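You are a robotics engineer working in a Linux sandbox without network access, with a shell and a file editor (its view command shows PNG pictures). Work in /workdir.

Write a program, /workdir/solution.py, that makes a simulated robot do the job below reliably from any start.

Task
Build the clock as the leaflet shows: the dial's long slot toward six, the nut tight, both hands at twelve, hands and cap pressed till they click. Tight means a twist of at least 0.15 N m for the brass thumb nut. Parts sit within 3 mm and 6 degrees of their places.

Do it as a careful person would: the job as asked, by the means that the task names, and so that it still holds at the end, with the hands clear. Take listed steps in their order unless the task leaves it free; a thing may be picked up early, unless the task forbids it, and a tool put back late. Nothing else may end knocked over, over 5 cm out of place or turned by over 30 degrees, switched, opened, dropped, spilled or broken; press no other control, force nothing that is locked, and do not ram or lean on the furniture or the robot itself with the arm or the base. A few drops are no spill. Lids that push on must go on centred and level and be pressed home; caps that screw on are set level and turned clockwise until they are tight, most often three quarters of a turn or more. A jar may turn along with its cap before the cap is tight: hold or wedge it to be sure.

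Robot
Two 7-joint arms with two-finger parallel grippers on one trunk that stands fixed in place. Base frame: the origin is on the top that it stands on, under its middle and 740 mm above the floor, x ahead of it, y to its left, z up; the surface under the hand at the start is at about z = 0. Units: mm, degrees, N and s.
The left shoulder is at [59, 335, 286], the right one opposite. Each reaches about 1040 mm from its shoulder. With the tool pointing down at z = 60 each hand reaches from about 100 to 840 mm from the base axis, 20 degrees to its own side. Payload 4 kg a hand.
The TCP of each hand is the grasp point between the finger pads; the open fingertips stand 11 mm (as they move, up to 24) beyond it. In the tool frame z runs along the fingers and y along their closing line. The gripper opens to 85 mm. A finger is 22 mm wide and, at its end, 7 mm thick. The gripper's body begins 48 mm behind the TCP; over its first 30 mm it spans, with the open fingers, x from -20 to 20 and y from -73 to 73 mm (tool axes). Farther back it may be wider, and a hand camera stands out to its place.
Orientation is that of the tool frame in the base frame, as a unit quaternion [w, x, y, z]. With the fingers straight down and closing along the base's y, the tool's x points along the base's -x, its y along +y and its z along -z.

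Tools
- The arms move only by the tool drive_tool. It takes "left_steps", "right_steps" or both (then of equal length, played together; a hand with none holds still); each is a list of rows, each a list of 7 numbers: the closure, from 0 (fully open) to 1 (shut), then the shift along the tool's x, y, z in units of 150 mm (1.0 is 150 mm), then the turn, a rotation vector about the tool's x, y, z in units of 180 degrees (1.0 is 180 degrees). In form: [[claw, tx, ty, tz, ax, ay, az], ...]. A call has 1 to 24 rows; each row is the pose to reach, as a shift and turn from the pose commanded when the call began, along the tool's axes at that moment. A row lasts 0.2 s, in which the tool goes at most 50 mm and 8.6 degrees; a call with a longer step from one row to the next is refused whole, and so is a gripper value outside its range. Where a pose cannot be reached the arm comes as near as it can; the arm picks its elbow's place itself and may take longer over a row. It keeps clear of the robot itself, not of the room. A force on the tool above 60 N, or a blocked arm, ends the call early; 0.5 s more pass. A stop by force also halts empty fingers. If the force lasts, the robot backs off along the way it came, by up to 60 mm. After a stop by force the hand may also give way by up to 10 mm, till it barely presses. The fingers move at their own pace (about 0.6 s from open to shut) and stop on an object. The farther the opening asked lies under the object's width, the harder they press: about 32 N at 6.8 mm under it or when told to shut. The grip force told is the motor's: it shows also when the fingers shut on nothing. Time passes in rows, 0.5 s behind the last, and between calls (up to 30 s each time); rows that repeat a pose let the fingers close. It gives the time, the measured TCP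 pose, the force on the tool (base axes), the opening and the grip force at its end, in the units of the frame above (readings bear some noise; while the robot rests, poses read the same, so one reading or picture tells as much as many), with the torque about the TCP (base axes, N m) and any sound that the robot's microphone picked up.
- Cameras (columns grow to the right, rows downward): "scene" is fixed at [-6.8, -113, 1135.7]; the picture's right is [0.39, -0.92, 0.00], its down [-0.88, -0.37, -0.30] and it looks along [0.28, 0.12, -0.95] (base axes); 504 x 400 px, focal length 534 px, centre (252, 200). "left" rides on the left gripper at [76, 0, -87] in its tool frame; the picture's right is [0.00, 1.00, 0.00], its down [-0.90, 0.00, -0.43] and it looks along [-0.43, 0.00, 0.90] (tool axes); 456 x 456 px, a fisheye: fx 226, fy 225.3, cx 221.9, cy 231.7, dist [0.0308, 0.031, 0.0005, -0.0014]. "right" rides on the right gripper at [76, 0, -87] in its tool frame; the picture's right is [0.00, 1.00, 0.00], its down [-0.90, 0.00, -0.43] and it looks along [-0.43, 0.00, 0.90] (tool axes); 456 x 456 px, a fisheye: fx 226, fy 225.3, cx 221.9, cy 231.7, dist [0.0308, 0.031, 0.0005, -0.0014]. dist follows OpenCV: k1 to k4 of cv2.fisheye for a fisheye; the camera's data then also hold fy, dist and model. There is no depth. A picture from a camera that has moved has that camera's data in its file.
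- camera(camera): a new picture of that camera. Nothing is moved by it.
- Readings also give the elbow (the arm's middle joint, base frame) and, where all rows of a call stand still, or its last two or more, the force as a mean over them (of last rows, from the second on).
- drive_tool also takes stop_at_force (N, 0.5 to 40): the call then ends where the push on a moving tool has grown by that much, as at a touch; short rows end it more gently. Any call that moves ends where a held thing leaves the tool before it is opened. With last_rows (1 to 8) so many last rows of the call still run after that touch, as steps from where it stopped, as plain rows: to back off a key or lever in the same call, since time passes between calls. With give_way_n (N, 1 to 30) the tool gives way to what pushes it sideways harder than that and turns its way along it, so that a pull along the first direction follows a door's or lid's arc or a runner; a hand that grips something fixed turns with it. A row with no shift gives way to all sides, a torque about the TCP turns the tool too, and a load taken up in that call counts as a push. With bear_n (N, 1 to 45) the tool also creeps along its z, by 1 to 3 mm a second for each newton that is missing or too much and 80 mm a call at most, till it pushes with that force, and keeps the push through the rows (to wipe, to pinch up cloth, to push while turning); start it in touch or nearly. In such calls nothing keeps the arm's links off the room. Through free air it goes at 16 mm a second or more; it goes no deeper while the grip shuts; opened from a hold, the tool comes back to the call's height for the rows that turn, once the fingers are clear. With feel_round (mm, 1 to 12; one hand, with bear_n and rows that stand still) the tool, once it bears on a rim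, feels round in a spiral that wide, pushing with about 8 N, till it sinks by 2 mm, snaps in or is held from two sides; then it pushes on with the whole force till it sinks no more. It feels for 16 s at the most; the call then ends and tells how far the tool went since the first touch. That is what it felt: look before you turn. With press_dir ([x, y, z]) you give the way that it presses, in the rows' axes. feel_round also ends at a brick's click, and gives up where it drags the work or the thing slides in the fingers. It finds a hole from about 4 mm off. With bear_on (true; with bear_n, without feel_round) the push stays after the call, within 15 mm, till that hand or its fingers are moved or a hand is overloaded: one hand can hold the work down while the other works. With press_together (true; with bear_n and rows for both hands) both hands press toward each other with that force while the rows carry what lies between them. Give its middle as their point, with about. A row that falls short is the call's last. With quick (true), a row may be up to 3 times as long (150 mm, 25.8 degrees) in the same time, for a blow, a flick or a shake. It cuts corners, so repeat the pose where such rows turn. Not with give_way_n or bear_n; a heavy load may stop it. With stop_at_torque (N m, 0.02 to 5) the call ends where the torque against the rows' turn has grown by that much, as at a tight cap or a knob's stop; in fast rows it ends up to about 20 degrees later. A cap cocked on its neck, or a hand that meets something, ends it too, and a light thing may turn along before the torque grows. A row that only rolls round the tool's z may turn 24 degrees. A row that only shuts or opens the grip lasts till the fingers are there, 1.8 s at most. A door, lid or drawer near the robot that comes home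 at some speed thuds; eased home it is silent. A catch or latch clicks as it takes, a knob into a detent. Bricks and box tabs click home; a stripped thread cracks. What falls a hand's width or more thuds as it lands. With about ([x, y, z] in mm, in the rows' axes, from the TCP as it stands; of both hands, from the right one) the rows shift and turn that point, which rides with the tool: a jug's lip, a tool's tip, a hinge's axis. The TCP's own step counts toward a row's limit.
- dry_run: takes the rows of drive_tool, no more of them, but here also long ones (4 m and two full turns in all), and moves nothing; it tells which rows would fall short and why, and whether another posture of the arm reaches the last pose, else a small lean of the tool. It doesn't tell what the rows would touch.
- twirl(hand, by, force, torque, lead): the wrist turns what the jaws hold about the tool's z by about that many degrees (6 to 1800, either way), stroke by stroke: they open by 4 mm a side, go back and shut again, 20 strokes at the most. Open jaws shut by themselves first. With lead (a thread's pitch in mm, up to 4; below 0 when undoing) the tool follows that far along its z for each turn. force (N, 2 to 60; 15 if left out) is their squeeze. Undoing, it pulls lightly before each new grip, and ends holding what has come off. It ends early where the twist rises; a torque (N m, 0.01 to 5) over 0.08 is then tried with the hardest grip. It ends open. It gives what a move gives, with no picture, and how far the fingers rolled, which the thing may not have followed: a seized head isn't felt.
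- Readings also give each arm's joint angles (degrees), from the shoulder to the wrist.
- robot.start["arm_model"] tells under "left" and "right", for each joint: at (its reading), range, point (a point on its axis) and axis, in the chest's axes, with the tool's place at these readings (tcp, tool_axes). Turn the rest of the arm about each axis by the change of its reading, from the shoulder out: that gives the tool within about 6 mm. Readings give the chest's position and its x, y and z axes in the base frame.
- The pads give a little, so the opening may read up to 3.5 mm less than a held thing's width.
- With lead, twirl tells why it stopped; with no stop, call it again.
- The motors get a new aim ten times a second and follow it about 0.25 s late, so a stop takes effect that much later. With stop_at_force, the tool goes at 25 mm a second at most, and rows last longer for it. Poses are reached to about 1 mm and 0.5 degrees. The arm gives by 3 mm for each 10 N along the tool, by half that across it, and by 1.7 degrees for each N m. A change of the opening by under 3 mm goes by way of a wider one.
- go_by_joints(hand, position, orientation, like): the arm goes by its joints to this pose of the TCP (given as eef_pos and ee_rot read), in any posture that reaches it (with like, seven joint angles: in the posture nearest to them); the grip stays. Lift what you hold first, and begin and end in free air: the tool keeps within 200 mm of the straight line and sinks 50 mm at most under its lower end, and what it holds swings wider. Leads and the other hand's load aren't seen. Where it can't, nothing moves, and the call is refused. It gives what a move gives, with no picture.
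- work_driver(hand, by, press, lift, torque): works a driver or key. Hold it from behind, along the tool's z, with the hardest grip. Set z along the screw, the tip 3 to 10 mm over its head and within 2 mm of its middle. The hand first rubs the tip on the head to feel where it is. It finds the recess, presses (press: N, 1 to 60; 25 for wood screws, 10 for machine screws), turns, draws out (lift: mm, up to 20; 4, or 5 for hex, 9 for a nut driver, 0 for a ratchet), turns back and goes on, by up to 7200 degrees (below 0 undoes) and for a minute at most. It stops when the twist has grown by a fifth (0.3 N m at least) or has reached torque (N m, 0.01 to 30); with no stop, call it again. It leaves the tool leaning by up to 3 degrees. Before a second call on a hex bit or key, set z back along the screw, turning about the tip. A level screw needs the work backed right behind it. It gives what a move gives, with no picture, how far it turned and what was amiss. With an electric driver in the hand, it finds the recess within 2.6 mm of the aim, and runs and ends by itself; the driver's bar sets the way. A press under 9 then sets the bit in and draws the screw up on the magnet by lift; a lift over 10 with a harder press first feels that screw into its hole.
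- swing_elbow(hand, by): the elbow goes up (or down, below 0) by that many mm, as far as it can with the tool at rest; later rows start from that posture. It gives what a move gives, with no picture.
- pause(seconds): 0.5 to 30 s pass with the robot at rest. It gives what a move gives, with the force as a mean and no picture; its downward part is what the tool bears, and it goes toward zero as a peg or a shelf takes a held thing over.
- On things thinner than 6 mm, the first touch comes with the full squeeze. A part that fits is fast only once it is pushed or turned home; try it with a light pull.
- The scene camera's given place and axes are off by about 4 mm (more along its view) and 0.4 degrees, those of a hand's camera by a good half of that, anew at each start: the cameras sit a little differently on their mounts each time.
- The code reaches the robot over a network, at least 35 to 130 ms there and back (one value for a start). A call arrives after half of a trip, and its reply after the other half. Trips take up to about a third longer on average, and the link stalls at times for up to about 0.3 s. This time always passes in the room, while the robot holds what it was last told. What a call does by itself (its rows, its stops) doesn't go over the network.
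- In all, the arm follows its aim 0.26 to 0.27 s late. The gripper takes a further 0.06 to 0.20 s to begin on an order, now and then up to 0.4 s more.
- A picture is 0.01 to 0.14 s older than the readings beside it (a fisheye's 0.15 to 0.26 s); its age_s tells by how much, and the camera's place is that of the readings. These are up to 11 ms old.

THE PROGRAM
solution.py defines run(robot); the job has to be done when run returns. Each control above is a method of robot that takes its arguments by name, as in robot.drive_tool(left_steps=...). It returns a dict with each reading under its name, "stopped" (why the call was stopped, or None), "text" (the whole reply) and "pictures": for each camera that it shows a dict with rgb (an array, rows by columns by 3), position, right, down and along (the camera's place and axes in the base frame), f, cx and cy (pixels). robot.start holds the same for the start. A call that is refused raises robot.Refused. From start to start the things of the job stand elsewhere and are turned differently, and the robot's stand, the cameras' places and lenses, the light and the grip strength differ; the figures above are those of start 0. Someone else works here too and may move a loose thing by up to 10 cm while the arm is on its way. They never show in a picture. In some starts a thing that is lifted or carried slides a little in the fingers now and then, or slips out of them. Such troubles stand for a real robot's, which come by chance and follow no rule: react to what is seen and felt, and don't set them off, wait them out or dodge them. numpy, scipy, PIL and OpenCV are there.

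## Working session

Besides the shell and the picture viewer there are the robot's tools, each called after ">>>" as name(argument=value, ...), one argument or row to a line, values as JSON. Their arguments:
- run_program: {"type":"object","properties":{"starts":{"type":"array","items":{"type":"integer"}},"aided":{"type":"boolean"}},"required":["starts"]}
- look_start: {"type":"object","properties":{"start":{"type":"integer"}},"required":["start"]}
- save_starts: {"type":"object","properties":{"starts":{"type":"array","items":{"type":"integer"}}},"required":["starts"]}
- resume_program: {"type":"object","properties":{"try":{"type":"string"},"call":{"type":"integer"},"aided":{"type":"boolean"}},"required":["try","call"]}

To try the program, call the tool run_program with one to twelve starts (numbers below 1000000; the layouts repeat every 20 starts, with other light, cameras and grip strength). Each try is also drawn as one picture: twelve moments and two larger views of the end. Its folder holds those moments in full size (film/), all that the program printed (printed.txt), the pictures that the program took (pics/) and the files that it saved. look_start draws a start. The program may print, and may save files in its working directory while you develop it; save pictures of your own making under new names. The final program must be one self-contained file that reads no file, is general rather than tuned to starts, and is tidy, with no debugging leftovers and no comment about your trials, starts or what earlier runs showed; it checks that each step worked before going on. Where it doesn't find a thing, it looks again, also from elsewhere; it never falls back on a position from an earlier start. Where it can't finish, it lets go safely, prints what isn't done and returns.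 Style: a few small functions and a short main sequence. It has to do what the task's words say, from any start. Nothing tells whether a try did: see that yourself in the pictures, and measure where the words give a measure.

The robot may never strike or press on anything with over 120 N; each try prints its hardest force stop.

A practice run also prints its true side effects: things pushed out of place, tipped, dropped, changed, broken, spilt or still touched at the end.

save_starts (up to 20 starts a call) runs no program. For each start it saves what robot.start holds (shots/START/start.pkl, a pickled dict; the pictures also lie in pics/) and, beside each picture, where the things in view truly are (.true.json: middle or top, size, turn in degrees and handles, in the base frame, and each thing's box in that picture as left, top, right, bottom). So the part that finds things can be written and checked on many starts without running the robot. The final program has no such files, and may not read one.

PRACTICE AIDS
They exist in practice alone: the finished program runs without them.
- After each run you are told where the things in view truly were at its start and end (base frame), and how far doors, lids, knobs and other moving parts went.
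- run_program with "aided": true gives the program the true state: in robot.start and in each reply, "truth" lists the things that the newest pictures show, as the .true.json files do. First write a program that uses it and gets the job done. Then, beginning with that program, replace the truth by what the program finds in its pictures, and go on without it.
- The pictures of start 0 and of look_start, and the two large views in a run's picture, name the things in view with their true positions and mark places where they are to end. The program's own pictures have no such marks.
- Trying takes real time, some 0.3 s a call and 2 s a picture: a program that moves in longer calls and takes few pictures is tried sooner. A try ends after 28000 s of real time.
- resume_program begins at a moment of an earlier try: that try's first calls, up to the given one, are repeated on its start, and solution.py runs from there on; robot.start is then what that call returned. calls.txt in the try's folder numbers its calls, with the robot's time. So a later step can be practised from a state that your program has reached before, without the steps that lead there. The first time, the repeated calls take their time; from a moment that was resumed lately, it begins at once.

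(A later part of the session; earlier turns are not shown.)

```bash
cd /workdir && cat src/j_main.py
```

```text
# ---------------------------------------------------------------- nut, beads, hands and cap

NUT_START, PITCH, TIGHT = 45.5, 1.25, 0.17
MEETS = {HOUR: 54.5, MINUTE: 66.3, CAP: 66.3}
HOME = {NUT: DIAL_TOP, HOUR: 47.9, MINUTE: 54.3, CAP: 61.0}


def see_on_shaft(bench, arm, kind):
    """The pose, in the back's frame, of this part on the shaft; None if it isn't there."""
    foot = (HOME[kind] + 3) * Z
    for _ in range(3):
        views = two_looks(bench, arm, bench.back[:3, 3] + foot + kind.middle, 10)
        if see_back(bench, views):
            attitudes = bench.back @ upright_attitudes(kind)
            centre = apply(bench.back, foot + kind.centre)
            poses, scores = match(kind, views, centre, attitudes, 14 if kind.has_blade else 3)
            at, share = refine(kind, views, poses[scores.argmax()])
            at = inverse(bench.back) @ at
            print('   on shaft', kind.name, at[:3, 3], bearing(at[:3, 0]).round(1), round(share, 2), round(float(scores.max()), 2))  # DEBUG
            is_there = min(share, scores.max()) > 0.4 and norm(at[:2, 3]) < 3 and at[2, 3] > HOME[kind] - 5
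            return at if is_there else None
        find_back(bench, arm)
    raise Trouble('the back is not to be seen')


def reach_on_shaft(bench, arm, kind, at):
    """Brings the open fingers down about a part on the shaft."""
    arm.open(2 * kind.radius + SLACK)
    spins = turned([-15, 0, 15, 165, 180, 195], [0], [0]) if kind.has_blade else SPINS
    tools = bench.back @ pose(at[2, 3] * Z) @ spins @ grasp(bearing(at[:3, 0]), 0, kind.tips + 1, 0, 2 * kind.radius)
    arm.line(tools[go(arm, from_above(tools), 0, bench.solids())], 2, stop_at_force=4)


def take_off(bench, arm, kind, at):
    """Pulls lightly at a part on the shaft; tells whether it came off, and then keeps it in the fingers."""
    reach_on_shaft(bench, arm, kind, at)
    arm.open(0)
    arm.held, top = Held(kind, inverse(arm.tool) @ bench.back @ at, arm.width), shifted(arm.aim, 40 * Z)
    for _ in range(12):
        arm.line(shifted(arm.aim, Z))
        print('   pull', arm.tool[2, 3].round(1), arm.read('contact_force'))  # DEBUG
        if arm.read('contact_force')[2] < -4:
            arm.line(shifted(top, -40 * Z))
            let_go(arm)
            return False
    arm.line(top, 3)
    return True


@contextmanager
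def back_held(bench, arm):
    """Keeps the back from turning, with the edge of a shut hand's fingertips wedged into an empty socket."""
    centre, sockets = bench.back[:3, 3], apply(bench.back, SOCKETS + SOCKET_FLOOR * Z)
    tools = np.array([aimed(pointing(side + 90 + 90 * way, lean, side), socket, (11 * way, 0, tip_reach(0)))
                      for socket in sockets for side in bearing(socket - centre) + np.arange(-30, 31, 15)
                      for way in (1, -1) for lean in (35, 42, 50)])
    other_hand = [solid(centre, 200, radius=118, bottom=125), solid(centre, 420, radius=90, bottom=90)]
    costs = lean_of(tools) / 10 + crowding(shifted(tools, 8 * Z), 0, bench.solids() + other_hand, BACK_TOP)
    costs += 2 * bench.whim(len(tools)) - arm.side * (tools[:, 1, 3] - centre[1]) / 15
    bench.take(arm).open(0)
    tool = tools[go(arm, from_above(tools), costs, bench.solids())]
    try:
        arm.line(shifted(tool, 10 * Z), 8, stop_at_force=4)
        arm.line(shifted(tool, -4 * Z), 1, stop_at_force=4)
        print('   hold', arm.name, (tool[:3, 3] - centre), lean_of(tool).round(), (arm.tool - tool)[:3, 3], arm.read('contact_force'))  # DEBUG
        if abs(arm.tool[2, 3] - tool[2, 3]) > 3:
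            raise Trouble('the fingertips are not in a socket')
        press(bench, arm, tool[2, 3] - 12, 15)
        yield
    finally:
        arm.line(shifted(arm.aim, 60 * Z), 8)


def stroke(arm, way):
    """One hard stroke on the nut, clockwise or back; returns the twist with which it resisted."""
    start, twists = arm.aim, []
    arm.open(0)
    while len(twists) < 8 and max(twists, default=0) < 3 * TIGHT:
        arm.roll(6 * way)
        twists.append(way * arm.read('ft_torque')[2])
    print('   stroke', ' '.join(f'{t:.2f}' for t in twists), round(arm.width, 1), arm.other.read('contact_force'))  # DEBUG
    if arm.width < 2 * NUT.radius - 4:
        raise Trouble('the nut is not in the fingers')
    arm.open(2 * NUT.radius + 8)
    arm.line(start)
    return np.mean(sorted(twists)[-2:])


def wring(bench, arm, way):
    """Turns the seated nut hard while the other hand holds the back; tells whether it resisted as a tight one does."""
    with back_held(bench, arm.other):
        reach_on_shaft(bench, arm, NUT, pose((DIAL_TOP - 0.5) * Z))
        arm.roll(-24 * way)
        twists = [stroke(arm, way) for _ in range(4)]
        let_go(arm, 60)
    bench.take(arm)
    return max(twists[1:]) > TIGHT


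def screw(arm, turns):
    """Runs the nut down by whole turns; tells whether it came to its seat."""
    for _ in range(turns):
        reply = arm.call('twirl', hand=arm.name, by=360, force=15, torque=0.2, lead=PITCH)
        arm.aim, arm.claw = arm.tool, 1 - arm.width / 85
        print('   twirl', arm.tool[:3, 3], arm.read('ft_torque'), reply['stopped'])  # DEBUG
        if reply['stopped']:
            break
    let_go(arm)
    return 'torque' in str(reply['stopped'])


def start_nut(bench):
    """Sets the nut on the thread and gives it a first turn."""
    seats = shifted(SPINS, NUT_START * Z)
    arm = fetch(bench, NUT, seats)
    tool = line_up(bench, arm, seats, 32)
    arm.line(shifted(tool, 24 * Z), 5)
    if lower({arm: shifted(tool, -0.5 * Z)}, AROUND, 4, 5) is None:
        raise Trouble('the nut does not go over the shaft')
    arm.held = None
    arm.open(arm.width + 7)
    arm.line(aimed(pointing(bearing(-tool[:3, 0])), bench.back[:3, 3] + arm.aim[2, 3] * Z))
    screw(arm, 1)


def fit_nut(bench):
    """Screws the nut on and tightens it; where the dial has turned with it, loosens it and begins again."""
    if not bench.setbacks or see_on_shaft(bench, bench.take(clock_arm(bench)), NUT) is None:
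        start_nut(bench)
    arm = bench.take(clock_arm(bench))
    seated = tight = False
    for _ in range(10):
        nut = see_on_shaft(bench, arm, NUT)
        if nut is None:
            raise Trouble('the nut is not on the shaft')
        height = max(nut[2, 3] - DIAL_TOP, 0)
        if not seated or height > 2.5:
            reach_on_shaft(bench, arm, NUT, nut)
            seated = screw(arm, int(height / PITCH) + 2)
            if not seated and height < 2.5 and take_off(bench, arm, NUT, nut):
                arm.held.grip = arm.held.grip @ NUT.flip
                raise Trouble('the nut is upside down and does not take the thread')
        elif abs(dial_error(bench, arm)) > 4:
            wring(bench, arm, -1)
            set_dial(bench)
            seated = tight = False
        elif tight:
            return bench.mounted.append(NUT)
        else:
            tight = wring(bench, arm, 1)
    raise Trouble('the nut does not come tight')


def shows_seated(bench, view, hour):
    """Whether a picture shows this hour's bead upright in its socket."""
    kind, socket = NUMERALS[hour], bench.back @ pose(SOCKETS[hour])
    seat = shifted(socket, SOCKET_FLOOR * Z)
    _, scores = match(kind, [view], apply(seat, kind.centre), seat[None], 3, 0)
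    at, share = fit_pose([view], lambda *seen: silhouette([SEATED_BEAD], *seen, kind.mix), socket,
                         (3, 3, 0.01, 0.01, 0.01, 0.01), reaches=(3, 2, 1.5, 1.5))
    print('   socket', hour, (at - socket)[:2, 3], round(float(scores[0]), 2), round(share, 2))  # DEBUG
    return scores[0] > 0.55 and share > 0.66 and norm((at - socket)[:2, 3]) < 1.8 and has_colour(kind, [view], seat)


def is_in_socket(bench, arm, hour, lead, *views):
    """Whether the pictures that show this hour's bead seated outnumber the others by a lead; takes more as needed."""
    views, votes = list(views), 0
    for k in range(5):
        if len(views) == k:
            views.append(look_at(arm, apply(bench.back, SOCKETS[hour] + BACK_TOP * Z), bench.solids(), others=views))
        if not see_back(bench, views[-1:]):
            find_back(bench, arm)
            continue
        votes += 1 if shows_seated(bench, views[-1], hour) else -1
        if not -2 < votes < lead:
            break
    return votes > 0


def fit_bead(bench, hour):
    kind = NUMERALS[hour]
    if bench.setbacks and is_in_socket(bench, bench.take(clock_arm(bench)), hour, 2):
        return bench.filled.append(hour)
    seats = shifted(SPINS, SOCKETS[hour] + SOCKET_FLOOR * Z)
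    arm = fetch(bench, kind, seats)
    tool = line_up(bench, arm, seats, 30)
    arm.line(shifted(tool, 10 * Z), 4, stop_at_force=6)
    offset = lower({arm: tool}, 1.2 * AROUND[:7], 8, 2.3)
    if offset is None:
        raise Trouble(f'the {kind.name} does not go into its socket')
    let_go(arm, 40)
    if not is_in_socket(bench, arm, hour, 1 + offset.any(), arm.look()):
        raise Trouble(f'the {kind.name} is not in its socket')
    bench.filled.append(hour)


def press(bench, arm, lowest, hardest):
    """Pushes down in small steps till a part clicks, the tool is this low or the push this hard."""
    while not bench.clicked and arm.aim[2, 3] > lowest and arm.read('contact_force')[2] < hardest:
        if arm.line(shifted(arm.aim, -0.7 * Z)):
            break
        print('    press', round(arm.tool[2, 3] - lowest, 1), arm.read('contact_force'))  # DEBUG


def thread_on(bench, kind):
    """Puts a hand or the cap over the end of its shaft and pushes it down."""
    seats = shifted(SPINS[:1 if kind.has_blade else None], HOME[kind] * Z)
    arm = fetch(bench, kind, seats)
    bench.shared['sounds'] = ''
    tool = line_up(bench, arm, seats, 78 - HOME[kind])
    arm.line(shifted(tool, (SHAFT_TOP + 3 - HOME[kind]) * Z), 5)
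    depth = min(MEETS[kind] - HOME[kind] - 2.3, 4)
    if lower({arm: shifted(tool, (MEETS[kind] - HOME[kind] - depth) * Z)}, 0.8 * AROUND, 2.5, depth - 1.8) is None:
        raise Trouble(f'the {kind.name} does not go over its shaft')
    press(bench, arm, tool[2, 3] - 6, 14)
    let_go(arm)


def press_home(bench, arm, kind, at):
    """Presses a part on the shaft down with the fingertips, one on each side of the pin."""
    arm.open(7)
    top = bench.back[:3, 3] + (HOME[kind] + kind.height) * Z
    tools = aimed(SPINS @ pointing(0), top, (0, 0, tip_reach(7)))
    tool = tools[go(arm, from_above(tools), 0, bench.solids())]
    arm.line(shifted(tool, (max(at[2, 3] - HOME[kind], 0) + 4) * Z), 3, stop_at_force=4)
    press(bench, arm, tool[2, 3] - 10, 16)
    arm.line(shifted(arm.aim, 45 * Z), 10)


def turn_hand(bench, arm, kind, at):
    """Turns a clock hand on its shaft to twelve."""
    reach_on_shaft(bench, arm, kind, at)
    arm.open(0)
    arm.line(arm.aim @ pose(turn=bearing(at[:3, 0]) * Z))
    let_go(arm)


def fit_on_shaft(bench, kind):
    """Fits a clock hand or the cap, and mends its angle and its seat till both are right."""
    if not bench.setbacks:
        bench.shared['sounds'] = ''
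    if not bench.setbacks or see_on_shaft(bench, bench.take(clock_arm(bench)), kind) is None:
        thread_on(bench, kind)
    arm, presses = bench.take(clock_arm(bench)), 0
    for _ in range(7):
        at = see_on_shaft(bench, arm, kind)
        if at is None:
            raise Trouble(f'the {kind.name} is not on the shaft')
        if abs(bearing(at[:3, 0])) > 3:
            turn_hand(bench, arm, kind, at)
        elif not bench.clicked and presses < 2:
            press_home(bench, arm, kind, at)
            presses += 1
        elif bench.clicked or not take_off(bench, arm, kind, at):
            return bench.mounted.append(kind)
        else:
            break
    raise Trouble(f'the {kind.name} does not click home at twelve')


# ---------------------------------------------------------------- the whole job

def free_hands(bench):
    """Lifts the hands off the work and puts down what they still hold."""
    for arm in bench.arms:
        if arm.held is None or arm.width < 2:
            arm.held = None
            arm.open(max(arm.width + 6, 20))
    move({arm: shifted(arm.aim, np.clip(130 - arm.aim[2, 3], 0, 70) * Z) for arm in bench.arms}, 8)
    for arm in bench.arms:
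        if arm.held:
            set_down(bench, bench.take(arm), *resting_places(bench, arm.held.kind, arm.tool @ arm.held.grip))


def persist(bench, step, *arguments):
    """Does a step; after trouble, frees the hands, looks over the table and begins it anew."""
    for bench.setbacks in range(10):
        try:
            if bench.setbacks:
                free_hands(bench)
            if bench.setbacks and bench.sightings:
                survey(bench)
                bench.notice(bench.overviews)
            step(bench, *arguments)
            return True
        except Exception as trouble:
            if not isinstance(trouble, Trouble): import traceback; print(traceback.format_exc())  # DEBUG
            print(f'Trouble: {trouble}.')
    return False


def stand_clear(bench):
    free_hands(bench)
    for arm in bench.arms:
        park(arm, bench.solids())


BEAD_ORDER = (0, 3, 6, 9, 1, 2, 4, 5, 7, 8, 10, 11)
STEPS = [('finding the parts', get_bearings),
         ('the dial on the shaft', fit_dial),
         ('the long slot toward six', set_dial),
         ('the nut tight', fit_nut),
         *[(f'the {NUMERALS[hour].name} at {hour or 12}', fit_bead, hour) for hour in BEAD_ORDER],
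         *[(f'the {kind.name}', fit_on_shaft, kind) for kind in (HOUR, MINUTE, CAP)]]


def run(robot):
    bench = Bench(robot)
    left = list(STEPS)
    while left and persist(bench, *left[0][1:]):
        print('== done', left[0][0], bench.shared['reply']['time'])  # DEBUG
        left.pop(0)
    persist(bench, stand_clear)
    print('Not done: ' + ', '.join(step[0] for step in left) + '.' if left else 'The clock is built.')
```

```bash
cd /workdir && cat src/c_plan.py
```

```text
# ---------------------------------------------------------------- keeping clear

def solid(centre, top, half=(0, 0), radius=0.0, yaw=0.0, bottom=-1000.0):
    """An upright prism: a rectangle with these half sizes, grown by a radius."""
    return [centre[0], centre[1], half[0], half[1], radius, yaw, bottom, top]


MAST = [solid((0, 0), 90, radius=49), solid((-20, 0), 112, (90, 22), 6, bottom=84), solid((-60, 0), 700, (60, 0), 28)]
ROBOT_SOLIDS = MAST + [body for y in (330, -330) for body in (
    solid((60, y), 150, radius=48), solid((30, y), 105, (17, 30)), solid((60, y), 340, radius=62, bottom=140))]


def distance_to(solids, points):
    """Each point's distance to the nearest solid; below zero inside."""
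    nearest = np.full(points.shape[:-1], np.inf)
    for x, y, half_x, half_y, radius, yaw, bottom, top in solids:
        c, s, _ = heading(yaw)
        dx, dy = points[..., 0] - x, points[..., 1] - y
        u, v = np.abs(c * dx + s * dy) - half_x, np.abs(c * dy - s * dx) - half_y
        aside = np.hypot(np.maximum(u, 0), np.maximum(v, 0)) + np.minimum(np.maximum(u, v), 0) - radius
        above = np.maximum(points[..., 2] - top, bottom - points[..., 2])
        outside = np.hypot(np.maximum(aside, 0), np.maximum(above, 0))
        nearest = np.minimum(nearest, outside + np.minimum(np.maximum(aside, above), 0))
    return nearest


def hand_spheres(width):
    """Spheres (x, y, z, radius) in the tool frame that outline fingers, linkage, camera and wrist."""
    tip, gap = tip_reach(width), width / 2
    half = np.vstack([grid([-11, 0, 11], [gap, gap + 7], [tip], [0]),
                      grid([-10, 10], [gap + 1, gap + 7], [tip - 11, tip - 24], [1.5]),
                      grid([-7, 7], [gap + 8], [tip - 43], [10]),
                      grid([-7, 7], [gap + 20], [tip - 60], [13]),
                      grid([0], [44 + gap / 4], [-58, -80], [22]),
                      grid([62], [28], [-160], [28])])
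    return np.vstack([half, half * [1, -1, 1, 1], grid([0], [0], [-90, -130, -180, -240, -310], [48]),
                      [[*CAMERA, 14], [84, 0, -103, 26], [50, 0, -120, 25]]])


def hand_solids(arm):
    """Solids that cover a hand where it is now."""
    spheres = hand_spheres(arm.width)
    return [solid(at, at[2] + radius, radius=radius, bottom=at[2] - radius)
            for at, radius in zip(apply(arm.tool, spheres[:, :3]), spheres[:, 3]) if radius > 9]


def clearance(tools, width, solids, floor=25.0):
    """How far the hand stays from the solids that rise over a floor; below zero where it meets that floor."""
    spheres = hand_spheres(width).astype(np.float32)
    centres = apply(tools.astype(np.float32), spheres[:, :3])
    room = (distance_to([s for s in solids if s[-1] > floor + 0.5], centres) - spheres[:, 3]).min(-1)
    return np.where((centres[..., 2] - spheres[:, 3]).min(-1) > floor + 0.3, room, -1)


def crowding(tools, width, solids, floor):
    """The cost of the lack of room about these poses."""
    room = clearance(tools, width, solids, floor)
    return np.where(room > 0.3, np.maximum(10 - room, 0) / 2, np.inf)


def lean_of(tools):
    return angle_between(tools[..., :3, 2], -Z)


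def posture_costs(arm, routes, travel=1 / 40):
    """Joint angles at the start of each route (a few poses linked by straight lines) and their cost."""
    count, length = routes.shape[:2]
    joints, room = arm.postures(routes.reshape(-1, 4, 4))
    joints, room = joints.reshape(count, length, -1, 7), room.reshape(count, length, -1).min(1)
    jump = np.abs(joints - joints[:, :1]).max((1, 3))
    cost = (np.maximum(28 - room, 0) / 5 + np.abs(SWIVELS) / 40 + np.maximum(jump - 30, 0) / 15
            + np.maximum(15 - np.abs(joints[..., 5]).min(1), 0) / 5
            + np.abs(joints[:, 0] - arm.read('joint angles')).max(-1) * travel)
    return joints[:, 0], np.where((room > 7) & (jump < 90), cost, np.inf)


def from_above(tools, height=45):
    """Routes that come straight down to these poses."""
    return np.stack([shifted(tools, height * Z), tools], -3)


def effort(arm, routes):
    return posture_costs(arm, routes.reshape(-1, *routes.shape[-3:]), 0)[1].min(1).reshape(routes.shape[:-3])


LOOSE_THINGS = solid((0, 0), 32, radius=2000)
OPEN_AIR = np.array([300, 0, 220])
CHANCE = np.random.default_rng(0)


def keeps_clear(arm, way, ends, solids, margin=25):
    """Whether a way keeps this far off the solids; near the two ends it may come as close as they do."""
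    things = [body for body in solids if body not in ROBOT_SOLIDS] + [LOOSE_THINGS]
    for bodies, gap in ((ROBOT_SOLIDS, margin / 5), (things, margin)):
        room = clearance(np.concatenate([ends, way]), arm.width, bodies, -100)
        away = norm((way - ends[:, None])[..., :3, 3])
        wanted = room[:2, None] * np.where(room[:2, None] < 0, np.clip(2 - away / 60, 0, 2), 1) + away / 8
        if np.any(room[2:] < np.minimum(wanted.min(0) - 3, gap)):
            return False
    return True


def stations(arm, ends, angles):
    """The two ends of a way and poses at which it might turn, with the joint angles at each."""
    shares = np.r_[0, 0, 1, 1, CHANCE.uniform(-0.3, 1.3, 90).clip(0, 1)][:, None]
    blend = angles[0] + shares * (angles[1] - angles[0])
    poses = arm.tools_at(blend)
    poses[:4] = shifted(ends[[0, 0, 1, 1]], np.outer([50, 130, 50, 130], Z))
    poses[4:, :3, 3] = ends[0, :3, 3] + shares[4:] * (ends[1] - ends[0])[:3, 3] + CHANCE.normal(0, 80, (90, 3))
    poses[4:, 0, 3] = np.minimum(poses[4:, 0, 3], 380)
    poses[4::2, 0, 3] = CHANCE.uniform(180, 380, 45)
    poses[4:, 2, 3] = CHANCE.uniform(110, 260, 90)
    options, room = arm.postures(poses)
    nearest = range(len(poses)), (np.abs(options - blend[:, None]).sum(-1) + 500 * (room < 3)).argmin(1)
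    usable = room[nearest] > 3
    return np.concatenate([ends, poses[usable]]), np.concatenate([angles, options[nearest][usable]])


def find_way(arm, ends, angles, solids, margin):
    """The stations of a short way by the joints that keeps clear and neither strays nor sags; or None."""
    poses, angles = stations(arm, ends, angles)
    shares = np.linspace(0, 1, 21)[:, None]

    @cache
    def is_free(a):
        return keeps_clear(arm, poses[a:a + 1], ends, solids, margin)

    @cache
    def is_open(a, b):
        way = arm.tools_at(angles[a] + shares * (angles[b] - angles[a]))
        way = shifted(way, (1 - shares) * (poses[a] - way[0])[:3, 3] + shares * (poses[b] - way[-1])[:3, 3])
        points = way[:, :3, 3]
        return (norm(points - points[0] - shares * (points[-1] - points[0])).max() < 150
                and points[[0, -1], 2].min() - points[:, 2].min() < 25 and keeps_clear(arm, way, ends, solids, margin))

    lengths = norm(angles[:, None] - angles) + 40
    for _ in range(600):
        following, path = dijkstra(lengths, indices=1, return_predecessors=True)[1], [0]
        while path[-1] not in (1, -9999):
            path.append(following[path[-1]])
        if path[-1] != 1:
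            break
        closed = next(((k, slice(None)) for k in path[1:-1] if not is_free(k)), None)
        closed = closed or next((leg for leg in itertools.pairwise(path) if not is_open(*leg)), None)
        if closed is None:
            return [(poses[k], angles[k]) for k in path[1:]]
        lengths[closed] = lengths[closed[::-1]] = 0
    return None


def swing_to(arm, goal, joints, solids):
    """Takes the hand to a pose, straight or by a way that is clear; tells whether it got there."""
    ends, now = np.array([arm.tool, goal]), arm.read('joint angles')
    solids = solids + hand_solids(arm.other) * (not arm.other.is_parked)
    change = inverse(arm.tool) @ goal
    straight = np.array([arm.tool @ pose(change[:3, 3] * t, turn_of(change) * t) for t in np.linspace(0, 1, 25)])
    if np.abs(joints - now).max() < 35 and keeps_clear(arm, straight, ends, solids):
        arm.line(goal)
    else:
        ways = (find_way(arm, ends, np.array([now, joints]), solids, margin) for margin in (25, 10))
        way = next(filter(None, ways), [])
        if not way or len(way) > 3: print("   legs", len(way) or None, arm.name, ends[:, :3, 3].round().tolist(), now.round().tolist(), joints.round().tolist(), arm.width)  # DEBUG
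        try:
            for station in way:
                arm.swing(*station)
        except arm.robot.Refused as why:
            print("REFUSED", arm.name, why, arm.read('joint angles').round(), station[1].round(), station[0][:3, 3])  # DEBUG
            outward = np.clip(OPEN_AIR - arm.aim[:3, 3], -50, 50)
            arm.line(shifted(arm.aim, outward if arm.aim[2, 3] > 100 else 50 * Z), stop_at_force=6)
            return False
    return arm.miss(goal) < 5


def go(arm, routes, costs, solids):
    """Takes the hand to the start of the cheapest route that it can follow; returns that route's index."""
    routes = np.array(routes)
    routes = routes[:, None] if routes.ndim == 3 else routes
    costs = np.array(np.broadcast_to(costs, len(routes)), float)
    for _ in range(8):
        usable = np.flatnonzero(np.isfinite(costs))
        if not len(usable):
            break
        joints, total = posture_costs(arm, routes[usable])
        total += costs[usable, None]
        i, j = np.unravel_index(total.argmin(), total.shape)
        if not np.isfinite(total[i, j]):
            break
        chosen = usable[i]
        if swing_to(arm, routes[chosen, 0], joints[i, j], solids):
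            return chosen
        costs += 8 * np.exp(-norm(turn_of(inverse(routes[chosen, 0]) @ routes[:, 0])) / 40)
    raise Trouble(f'the {arm.name} hand cannot get there')


LEANS = [(0, 0)] + list(itertools.product((12, 24, 36, 48), range(0, 360, 30)))
ATTITUDES = np.array([pointing(yaw, *lean) for yaw in range(0, 360, 20) for lean in LEANS])


CLOSE = grid([60, 15], [-65, 65], [60, 100])


def look_at(arm, target, solids, places=CLOSE, others=(), across=None):
    """A picture with the target at one of these places of the tool frame.

    It is taken from another side than the `others`, and square to the axis `across`.
    """
    tools = np.concatenate([aimed(ATTITUDES, target, at) for at in places])
    sights = apply(tools, CAMERA[None])[:, 0] - target
    costs = lean_of(tools) / 5 + norm(sights) / 15
    if across is not None:
        costs += np.abs(angle_between(sights, across) - 90)
    for view in others:
        costs += np.maximum(50 - angle_between(sights, view.origin - target), 0) / 3
    go(arm, tools, np.where(clearance(tools, arm.width, solids) > 10, costs, np.inf), solids)
    return arm.look()


def park(arm, solids):
    """Takes a hand out of the other one's way."""
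    spot = np.array([300, 600 * arm.side, 270])
    if norm(arm.tool[:3, 3] - spot) > 40:
        tools = aimed(ATTITUDES, spot)
        go(arm, tools, lean_of(tools) / 3, solids)


def look_around(arm, target, solids):
    """Six pictures from above a point, between which the wrist turns through nearly a full circle."""
    tools = aimed(ATTITUDES, target, (0, 0, 125))
    go(arm, tools, np.where(clearance(tools, arm.width, solids) > 12, lean_of(tools) / 3, np.inf), solids)
    views = []
    way = 1 if arm.read('joint angles')[6] < 0 else -1
    for k, joint in enumerate(way * np.linspace(-150, 150, 6)):
        arm.roll((joint - arm.read('joint angles')[6]) * arm.side, -30 * (k == 3))
        views.append(arm.look())
    return views
```

```bash
cd /workdir && cat src/b_arm.py; awk '$0 ~ / 12[78][0-9]\.| 129[0-9]\./' runs/073_start171/calls.txt | cut -c1-220 | head -30
```

```text
# ---------------------------------------------------------------- the arms

UPPER_ARM, FOREARM, WRIST_TO_TCP = 420.8, 314.3, 309.5
CAMERA = np.array([76.0, 0.0, -87.0])
SWIVELS = np.arange(-75, 76, 12.5)


def tip_reach(width):
    """How far the fingertips stand beyond the TCP at this opening."""
    return np.sqrt(57.15 ** 2 - (width / 2 - 6) ** 2) - 32.85


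def hand_blocks(width):
    """Corners, in the tool frame, of blocks that cover what the hand's camera sees of the hand."""
    tip, gap = tip_reach(width), width / 2
    half = [grid([-12, 12], [gap - 1, gap + 11], [tip + 1, tip - 38]),
            np.vstack([grid([-15, 15], [gap - 1, gap + 23], [tip - 39]), grid([-21, 21], [0, gap + 36], [tip - 85])]),
            grid([-21, 21], [30, 78], [-45, -90]), grid([-21, 40], [0, 50], [-66, -95])]
    return half + [block * [1, -1, 1] for block in half]


def zyz(m):
    """The Euler angles of rotation matrices."""
    return np.degrees(np.stack([np.arctan2(m[..., 1, 2], m[..., 0, 2]), np.arccos(np.clip(m[..., 2, 2], -1, 1)),
                                np.arctan2(m[..., 2, 1], -m[..., 2, 0])], -1))


class Arm:
    """One arm with its gripper and camera.  `shared` holds the robot's latest reply and all sounds so far."""

    def __init__(self, robot, name, shared):
        self.robot, self.name, self.shared = robot, name, shared
        model = robot.start['arm_model'][name]
        self.side = 1 if name == 'left' else -1
        self.limit = np.array(model['range'])
        self.shoulder = np.array(robot.start['chest position']) + [*model['point'][0][:2], 0]
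        self.signs = np.array([-1, 1, 1, 1, 1, 1, 1]) * np.where(np.arange(7) % 2, 1, self.side)
        self.gains, self.mount = colour_gains(robot.start['pictures'][name]), np.zeros(6)
        self.claw = 0.0
        self.aim = self.tool
        self.held = self.other = None

    def read(self, key):
        return np.array(self.shared['reply'][f'{self.name}_{key}'], float)

    @property
    def tool(self):
        m = pose(self.read('eef_pos'))
        m[:3, :3] = Rotation.from_quat(np.roll(self.read('ee_rot'), -1)).as_matrix()
        return m

    @property
    def width(self):
        return float(self.read('gripper_width'))

    @property
    def is_parked(self):
        return self.side * self.tool[1, 3] > 500

    def call(self, control, **arguments):
        reply = self.shared['reply'] = getattr(self.robot, control)(**arguments)
        self.shared['sounds'] += f" {reply.get('heard') or ''}"
        if reply.get('heard') or reply['stopped']: print('     ~', control, reply.get('heard'), str(reply['stopped'])[:70])  # DEBUG
        return reply

    def postures(self, tools):
        """Joint angles (poses, postures, 7) for tool poses, and each posture's room to its limits and the robot."""
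        wrist = (tools[:, :3, 3] - WRIST_TO_TCP * tools[:, :3, 2] - self.shoulder)[:, None]
        span = np.clip(norm(wrist), 150, 734)[..., None]
        along = (UPPER_ARM ** 2 - FOREARM ** 2 + span ** 2) / (2 * span)
        side = unit(np.cross(Z, wrist))
        swing = heading(SWIVELS)
        outward = swing[:, :1] * np.cross(unit(wrist), side) + swing[:, 1:2] * side
        elbow = along * unit(wrist) + np.sqrt(np.maximum(UPPER_ARM ** 2 - along ** 2, 1)) * outward
        upper, fore = unit(elbow), unit(wrist - elbow)
        hinge = unit(np.cross(upper, fore))
        first = zyz(np.stack([np.cross(hinge, upper), hinge, upper], -1))
        last = zyz(np.stack([np.cross(hinge, fore), hinge, fore], -2) @ (tools[:, None, :3, :3] * [-1, -1, 1]))
        q = np.concatenate([first, angle_between(upper, fore)[..., None], last], -1) * self.signs
        room = np.minimum(q - self.limit[:, 0], self.limit[:, 1] - q)
        room[..., 3] = np.minimum(room[..., 3] * 2, q[..., 3] - 18)
        forearm = self.shoulder + np.linspace(elbow, wrist, 4)
        off_mast = np.hypot(forearm[..., 0] - forearm[..., 0].clip(-120, 0), forearm[..., 1]).min(0)
        off_shoulder = norm((forearm[-1] - self.shoulder * [1, -1, 1])[..., :2])
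        return q, np.min([room.min(-1), elbow[..., 2] / 4, (off_mast - 55) / 2, (off_shoulder - 140) / 2], 0)

    def tools_at(self, joints):
        """The tool poses at these joint angles."""
        m = np.tile(pose(self.shoulder), (len(joints), 1, 1))
        for i, length in enumerate([0, UPPER_ARM, 0, FOREARM, 0, WRIST_TO_TCP, 0]):
            turn = np.outer(joints[:, i] * self.signs[i], Y if i % 2 else Z)
            m[:, :3, :3] = m[:, :3, :3] @ Rotation.from_rotvec(turn, degrees=True).as_matrix()
            m[:, :3, 3] += length * m[:, :3, 2]
        return m @ pose(turn=180 * Z)

    def rows(self, goal, pace=40.0, count=1):
        """Rows of drive_tool along the straight line to a pose, at most `pace` long each."""
        change = inverse(self.aim) @ goal
        shift, turn = change[:3, 3], turn_of(change)
        count = int(np.ceil(max(count, norm(shift) / pace, norm(turn) / 7)))
        return [[self.claw, *(shift * k / count / 150), *(turn * k / count / 180)] for k in range(1, count + 1)]

    def drive(self, rows, **options):
        return drive({self: rows}, **options)

    def line(self, goal, pace=40.0, **options):
        """Moves straight to a pose; tells whether something stopped the hand."""
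        return move({self: goal}, pace, **options)

    def miss(self, goal):
        """How far the tool is from a pose; a degree counts as a mm."""
        change = inverse(self.tool) @ goal
        return max(norm(change[:3, 3]), norm(turn_of(change)))

    def open(self, width):
        self.claw = float(np.clip(1 - width / 85, 0, 1))
        self.drive([[self.claw, 0, 0, 0, 0, 0, 0]])

    def roll(self, by, rise=0.0):
        """Turns the tool about its own axis, after drawing it back along that axis."""
        if rise:
            self.line(self.aim @ pose(-rise * Z))
        count = int(abs(by) // 23) + 1
        self.drive([[self.claw, 0, 0, 0, 0, 0, by * k / count / 180] for k in range(1, count + 1)])

    def look(self):
        picture = self.robot.camera(camera=self.name)['pictures'][self.name]
        return View(picture, self.gains, self.mount, self.tool, self.width)

    def swing(self, goal, joints):
        quaternion = np.roll(Rotation.from_matrix(goal[:3, :3]).as_quat(), 1)
        self.call('go_by_joints', hand=self.name, position=goal[:3, 3].tolist(),
                  orientation=quaternion.tolist(), like=joints.tolist())
        self.aim = goal if self.miss(goal) < 2.5 else self.tool


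def drive(rows, **options):
    """Plays rows for one hand or both, and keeps track of the poses that are then commanded."""
    steps = {f'{arm.name}_steps': np.array(rows[arm], float).tolist() for arm in rows}
    reply = next(iter(rows)).call('drive_tool', **steps, **options)
    for arm in rows:
        path = np.vstack([np.zeros(6), np.array(rows[arm])[:, 1:]]) * np.repeat([150, 180], 3)
        if reply['stopped']:
            path = ndimage.zoom(path, (20, 1), order=1)
            change = inverse(arm.aim) @ arm.tool
            path = path[:norm(path - [*change[:3, 3], *turn_of(change)]).argmin() + 1]
        arm.aim = arm.aim @ pose(path[-1, :3], path[-1, 3:])
        astray = arm.miss(arm.aim) > 4 + norm(arm.read('contact_force')) / 2
        if astray or 'now the measured one' in str(reply['stopped']) or 'bear_n' in options:
            arm.aim = arm.tool
    return reply


def move(goals, pace=40.0, **options):
    """Moves hands straight to their poses, in step; tells whether something stopped them."""
    for _ in range(4):
        count = max(len(arm.rows(goals[arm], pace)) for arm in goals)
        stopped = drive({arm: arm.rows(goals[arm], pace, count)[:24] for arm in goals}, **options)['stopped']
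        only_parted = 'left the tool' in str(stopped) and not any(arm.held for arm in goals)
        if (stopped or count <= 24) and not only_parted:
            break
    return bool(stopped)
600 1271.7 s go_by_joints
601 1272.9 s go_by_joints
602 1273.1 s camera
603 1275.2 s drive_tool
604 1276.1 s drive_tool
605 1278.4 s drive_tool
606 1279.4 s drive_tool
607 1280.9 s drive_tool
608 1281.0 s camera
609 1283.0 s drive_tool
610 1284.1 s drive_tool
611 1286.0 s drive_tool
612 1287.4 s drive_tool
613 1291.5 s go_by_joints
614 1291.7 s camera
615 1294.4 s drive_tool
616 1294.5 s camera
617 1299.1 s go_by_joints
618 1299.2 s camera
```

```bash
cd /workdir && cat src/g_bench.py
```

```text
# ---------------------------------------------------------------- what lies where

BOARD_TOP, DIMPLE_FLOOR, STAND_TOP, SHAFT_TOP = 12.0, 9.0, 36.0, 66.5
LOOKING_WIDTH = 30
MOUNT_PLAY = (3, 3, 3, 0.25, 0.25, 0.1)
KINDS = (NUT, ORANGE, BLUE_BEAD, GREEN, HOUR, MINUTE, CAP)


@dataclass(eq=False)
class Sighting:
    """A patch in a part's colour and size, and how many pictures show it there."""
    kind: Kind
    point: np.ndarray
    views: list
    count: int = 1

    @property
    def body(self):
        top = self.kind.height + BOARD_TOP * (self.kind not in NUMERALS)
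        return solid(self.point, top + 1, radius=self.kind.radius + 3)

    @cached_property
    def likeness(self):
        showing = [view for view in self.views if view.shows(view.project(self.point))]
        nearest = sorted(showing, key=lambda view: norm(view.origin - self.point))[:2]
        return match(self.kind, nearest, self.point, upright_attitudes(self.kind)[::2], 14)[1].max()


def patches(view, kinds):
    """The kind and the middle, as if it lay on the table, of each patch that may be a part."""
    reach = 1.35 * view.origin[2]
    points, rgb, shown = plan_view(view, view.origin * [1, 1, 0] + 10 * Z, reach, 1.2)
    shown &= norm((points - view.origin)[..., :2]) < reach
    for kind in kinds:
        mask = cv2.morphologyEx((kind.coloured(rgb) & shown).astype(np.uint8), cv2.MORPH_CLOSE, np.ones((3, 3)))
        for contour in cv2.findContours(mask, cv2.RETR_LIST, cv2.CHAIN_APPROX_NONE)[0]:
            middle, sides, _ = cv2.minAreaRect(points[contour[:, 0, 1], contour[:, 0, 0], :2].astype(np.float32))
            length = kind.points[:, 0].max() + kind.radius
            if 0.55 * length < max(sides) < length + 1.5 * kind.height + 8 and 0.7 < min(sides) / kind.radius < 3.6:
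                yield kind, np.array([*middle, 10])


class Bench:
    """The two arms, what they have seen, and how far the clock is built."""

    def __init__(self, robot):
        self.shared = {'reply': robot.start, 'sounds': ''}
        self.arms = left, right = [Arm(robot, name, self.shared) for name in ('left', 'right')]
        left.other, right.other = right, left
        self.back = self.dial = self.stand = None
        self.dial_is_on = False
        self.nut_axis = Z
        self.filled, self.mounted = [], []
        self.overviews, self.sightings, self.bumps = [], [], []
        self.setbacks = 0

    @property
    def clicked(self):
        """Whether a part has snapped home since the sounds were cleared, and has not come off again."""
        return self.shared['sounds'].rfind('snap') > self.shared['sounds'].rfind('pop')

    def whim(self, count=None):
        """Chance costs that grow with the setbacks in this step, so that it is tried in another way."""
        return self.setbacks * CHANCE.random(count)

    def back_outline(self, view, at):
        return back_outline(view, at, self.filled)

    def on_back(self, point):
        return np.inf if self.back is None else norm(point[:2] - self.back[:2, 3])

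    def floor(self, point):
        """The height of the clock at this place; 0 beside it."""
        if self.dial_is_on and self.on_back(point) < DIAL_RADIUS:
            return DIAL_TOP
        return BACK_TOP if self.on_back(point) < BACK_RADIUS else 0.0

    def solids(self, target=None):
        """What a hand has to keep clear of, but for the part at `target`."""
        solids = list(ROBOT_SOLIDS)
        if self.back is not None:
            centre = self.back[:3, 3]
            solids += [solid(centre, BACK_TOP, radius=BACK_RADIUS + 2),
                       solid(centre, DIAL_TOP, radius=DIAL_RADIUS + 1 if self.dial_is_on else 24)]
            solids += [solid(apply(self.back, SOCKETS[hour]), 36, radius=11) for hour in self.filled]
            if target is None or self.on_back(target) > 5:
                solids += [solid(centre, SHAFT_TOP + 8, radius=9), solid(centre, 48, radius=13)]
                if HOUR in self.mounted:
                    solids.append(solid(apply(self.back, 36 * X), 60, (36, 0), 6, bearing(self.back[:3, 0])))
        if self.stand is not None:
            solids += [solid(self.stand, STAND_TOP, radius=32), solid(self.stand, STAND_TOP + 8, radius=7)]
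            if not self.dial_is_on and target is None:
                solids.append(solid(self.dial[:3, 3], apply(self.dial, DISC)[:, 2].max() + 4, radius=DIAL_RADIUS + 2))
            far = max(self.stand[0] + 100, 0 if target is None else target[0] + (11 if self.setbacks % 2 else 24))
            solids += [solid((far + step + 500, 0), top, (500, 2000)) for step, top in ((0, 75), (55, 150), (100, 330))]
        return solids + [s.body for s in self.sightings if s.count > 1 and not s.kind.has_blade
                         and (target is None or norm(s.point[:2] - target[:2]) > 16)]

    def is_built_in(self, point):
        """Whether a patch here belongs to the clock itself."""
        x, y, _ = apply(inverse(self.back), point)
        on_shaft = np.hypot(x, y) < 30 or (HOUR in self.mounted and -20 < x < 85 and abs(y) < 25)
        return (on_shaft or np.hypot(x - BACK_RADIUS - 12, y) < 16
                or any(np.hypot(*(SOCKETS[hour, :2] - (x, y))) < 14 for hour in self.filled))

    def notice(self, views, centre=np.zeros(3), radius=2000):
        """Renews the sightings about a point from new pictures."""
        def covered(point):
            return norm(point[:2] - centre[:2]) < radius and any(view.shows(view.project(point)) for view in views)

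        fresh = []
        for view in views:
            for kind, point in patches(view, [kind for kind in KINDS if kind not in self.mounted]):
                raised = (view.hit(view.project(point), z + 6) for z in (DIAL_TOP, BACK_TOP))
                point = next((p for p in raised if self.floor(p) + 7 > p[2]), point)
                if not covered(point) or self.is_built_in(point) or distance_to(ROBOT_SOLIDS, point[None])[0] < -8:
                    continue
                same = next((s for s in fresh if s.kind is kind and norm(s.point - point) < 16), None)
                if same is None:
                    fresh.append(Sighting(kind, point, views))
                else:
                    same.count += 1
                    same.point += (point - same.point) / same.count
        self.sightings = [s for s in self.sightings if not covered(s.point)] + fresh

    def expect(self, kind, point):
        """Notes a part that has just been put here."""
        self.sightings.append(Sighting(kind, np.append(point[:2], self.floor(point) + 8), [], 2))
        self.sightings[-1].likeness = 1

    def forget(self, point, radius=20):
        self.sightings = [s for s in self.sightings if norm(s.point[:2] - point[:2]) > radius]

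    def take(self, arm):
        """Makes room for this arm."""
        park(arm.other, self.solids())
        return arm


def boards(views, centre, half, step):
    """Solids for the cells about a point in which most pictures show wood."""
    votes = 0
    for view in views:
        points, rgb, shown = plan_view(view, centre * [1, 1, 0] + BOARD_TOP * Z, half, step)
        votes = votes + shown * np.where((warmth(rgb) > 0.08) & ~is_red(rgb), 2, -3)
    return [solid(point, BOARD_TOP, (step / 2, step / 2)) for point in points[votes > 0]]


def survey(bench):
    """Pictures of the whole table, from somewhat other places each time."""
    bench.overviews = []
    for arm, places in zip(bench.arms, ([(170, 470), (380, 330), (130, 130), (380, 30)],
                                        [(130, -560), (350, -570), (380, -300), (170, -150)])):
        bench.take(arm).open(LOOKING_WIDTH)
        for place in places + CHANCE.uniform(-30, 30, (4, 2)):
            bench.overviews.append(look_at(arm, np.append(place, 0), bench.solids(), [(50, 0, 220)]))


def two_looks(bench, arm, point, farther=0, others=(), across=None):
    """Two close pictures of a point, from different sides."""
    views = list(others)
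    for _ in range(2):
        views.append(look_at(arm, point, bench.solids(), CLOSE + farther * Z, views, across))
    return views[-2:]


def nearest_arm(bench, point):
    """The arm that looks at a point with the least ado."""
    return min(bench.arms, key=lambda arm: abs(norm(point - arm.shoulder) - 520) + 200 * (arm.side * point[1] < -150)
               + 100 * arm.is_parked)


def clock_arm(bench):
    """The arm that works best over the shaft."""
    tools = from_above(aimed(SPINS @ pointing(0), bench.back[:3, 3] + 60 * Z))
    return min(bench.arms, key=lambda arm: np.median(effort(arm, tools)) + arm.is_parked)


def find_back(bench, arm):
    """Finds the back anew, with its twelve, when it is no longer where it was."""
    for _ in range(5):
        target = bench.back[:3, 3] + CHANCE.uniform(-40, 40, 3) * [1, 1, 0]
        view = look_at(arm, target, bench.solids(), [(*CHANCE.uniform((40, -40), (80, 40)), 200)])
        rough = sight_back([view], bench.filled)
        if rough is not None:
            bench.back, lead = turned_to_twelve([view], rough)
            if lead > 0.15:
                return
    raise Trouble('the back is not to be seen')


def see_back(bench, views):
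    """Corrects the back's pose from close pictures; tells whether it is about where it was."""
    at, share = fit_pose(views, bench.back_outline, bench.back, FLAT, reaches=(6, 4, 2, 1.5))
    print('   back', at[:2, 3], bearing(at[:3, 0]).round(1), round(share, 2))  # DEBUG
    if share > 0.47:
        bench.back = at
    return share > 0.47


def find_dial(bench):
    """Notes roughly where the pictures of the whole table show the dial."""
    dial = spot_dial(bench.overviews, np.array([300, -250, 0]), 480, 4)
    if dial is None:
        raise Trouble('the dial is not to be seen')
    bench.dial = dial


def get_bearings(bench):
    """Finds the back and the dial, corrects both cameras on the back, and notes where the small parts lie."""
    survey(bench)
    bench.back = sight_back(bench.overviews, bench.filled)
    if bench.back is None:
        raise Trouble('the back is not to be seen')
    find_dial(bench)
    bench.stand = bench.dial[:3, 3]
    for arm in bench.arms[::-1]:
        if not any(calibrate(bench, arm) for _ in range(3)):
            raise Trouble('the back is not seen well')
    bench.notice(bench.overviews)


def calibrate(bench, arm):
    """Corrects a camera's mount from pictures of the back; tells whether that worked."""
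    views = look_around(bench.take(arm), bench.back[:3, 3] + BACK_TOP * Z, bench.solids())
    rough = sight_back(views[-2:], bench.filled)
    if rough is not None:
        arm.mount[:] = 0
        at, share = fit_pose(views, bench.back_outline, rough, FLAT + MOUNT_PLAY, reaches=(8, 6, 4, 2, 1.5))
        bench.back, lead = turned_to_twelve(views, at)
        print('   cal', arm.name, arm.mount.round(2).tolist(), bench.back[:2, 3], bearing(bench.back[:3, 0]).round(1), round(share, 2), round(lead, 2))  # DEBUG
        if share > 0.65 and lead > 0.1:
            return True
        arm.mount[:] = 0
    find_back(bench, arm)
    return False
```

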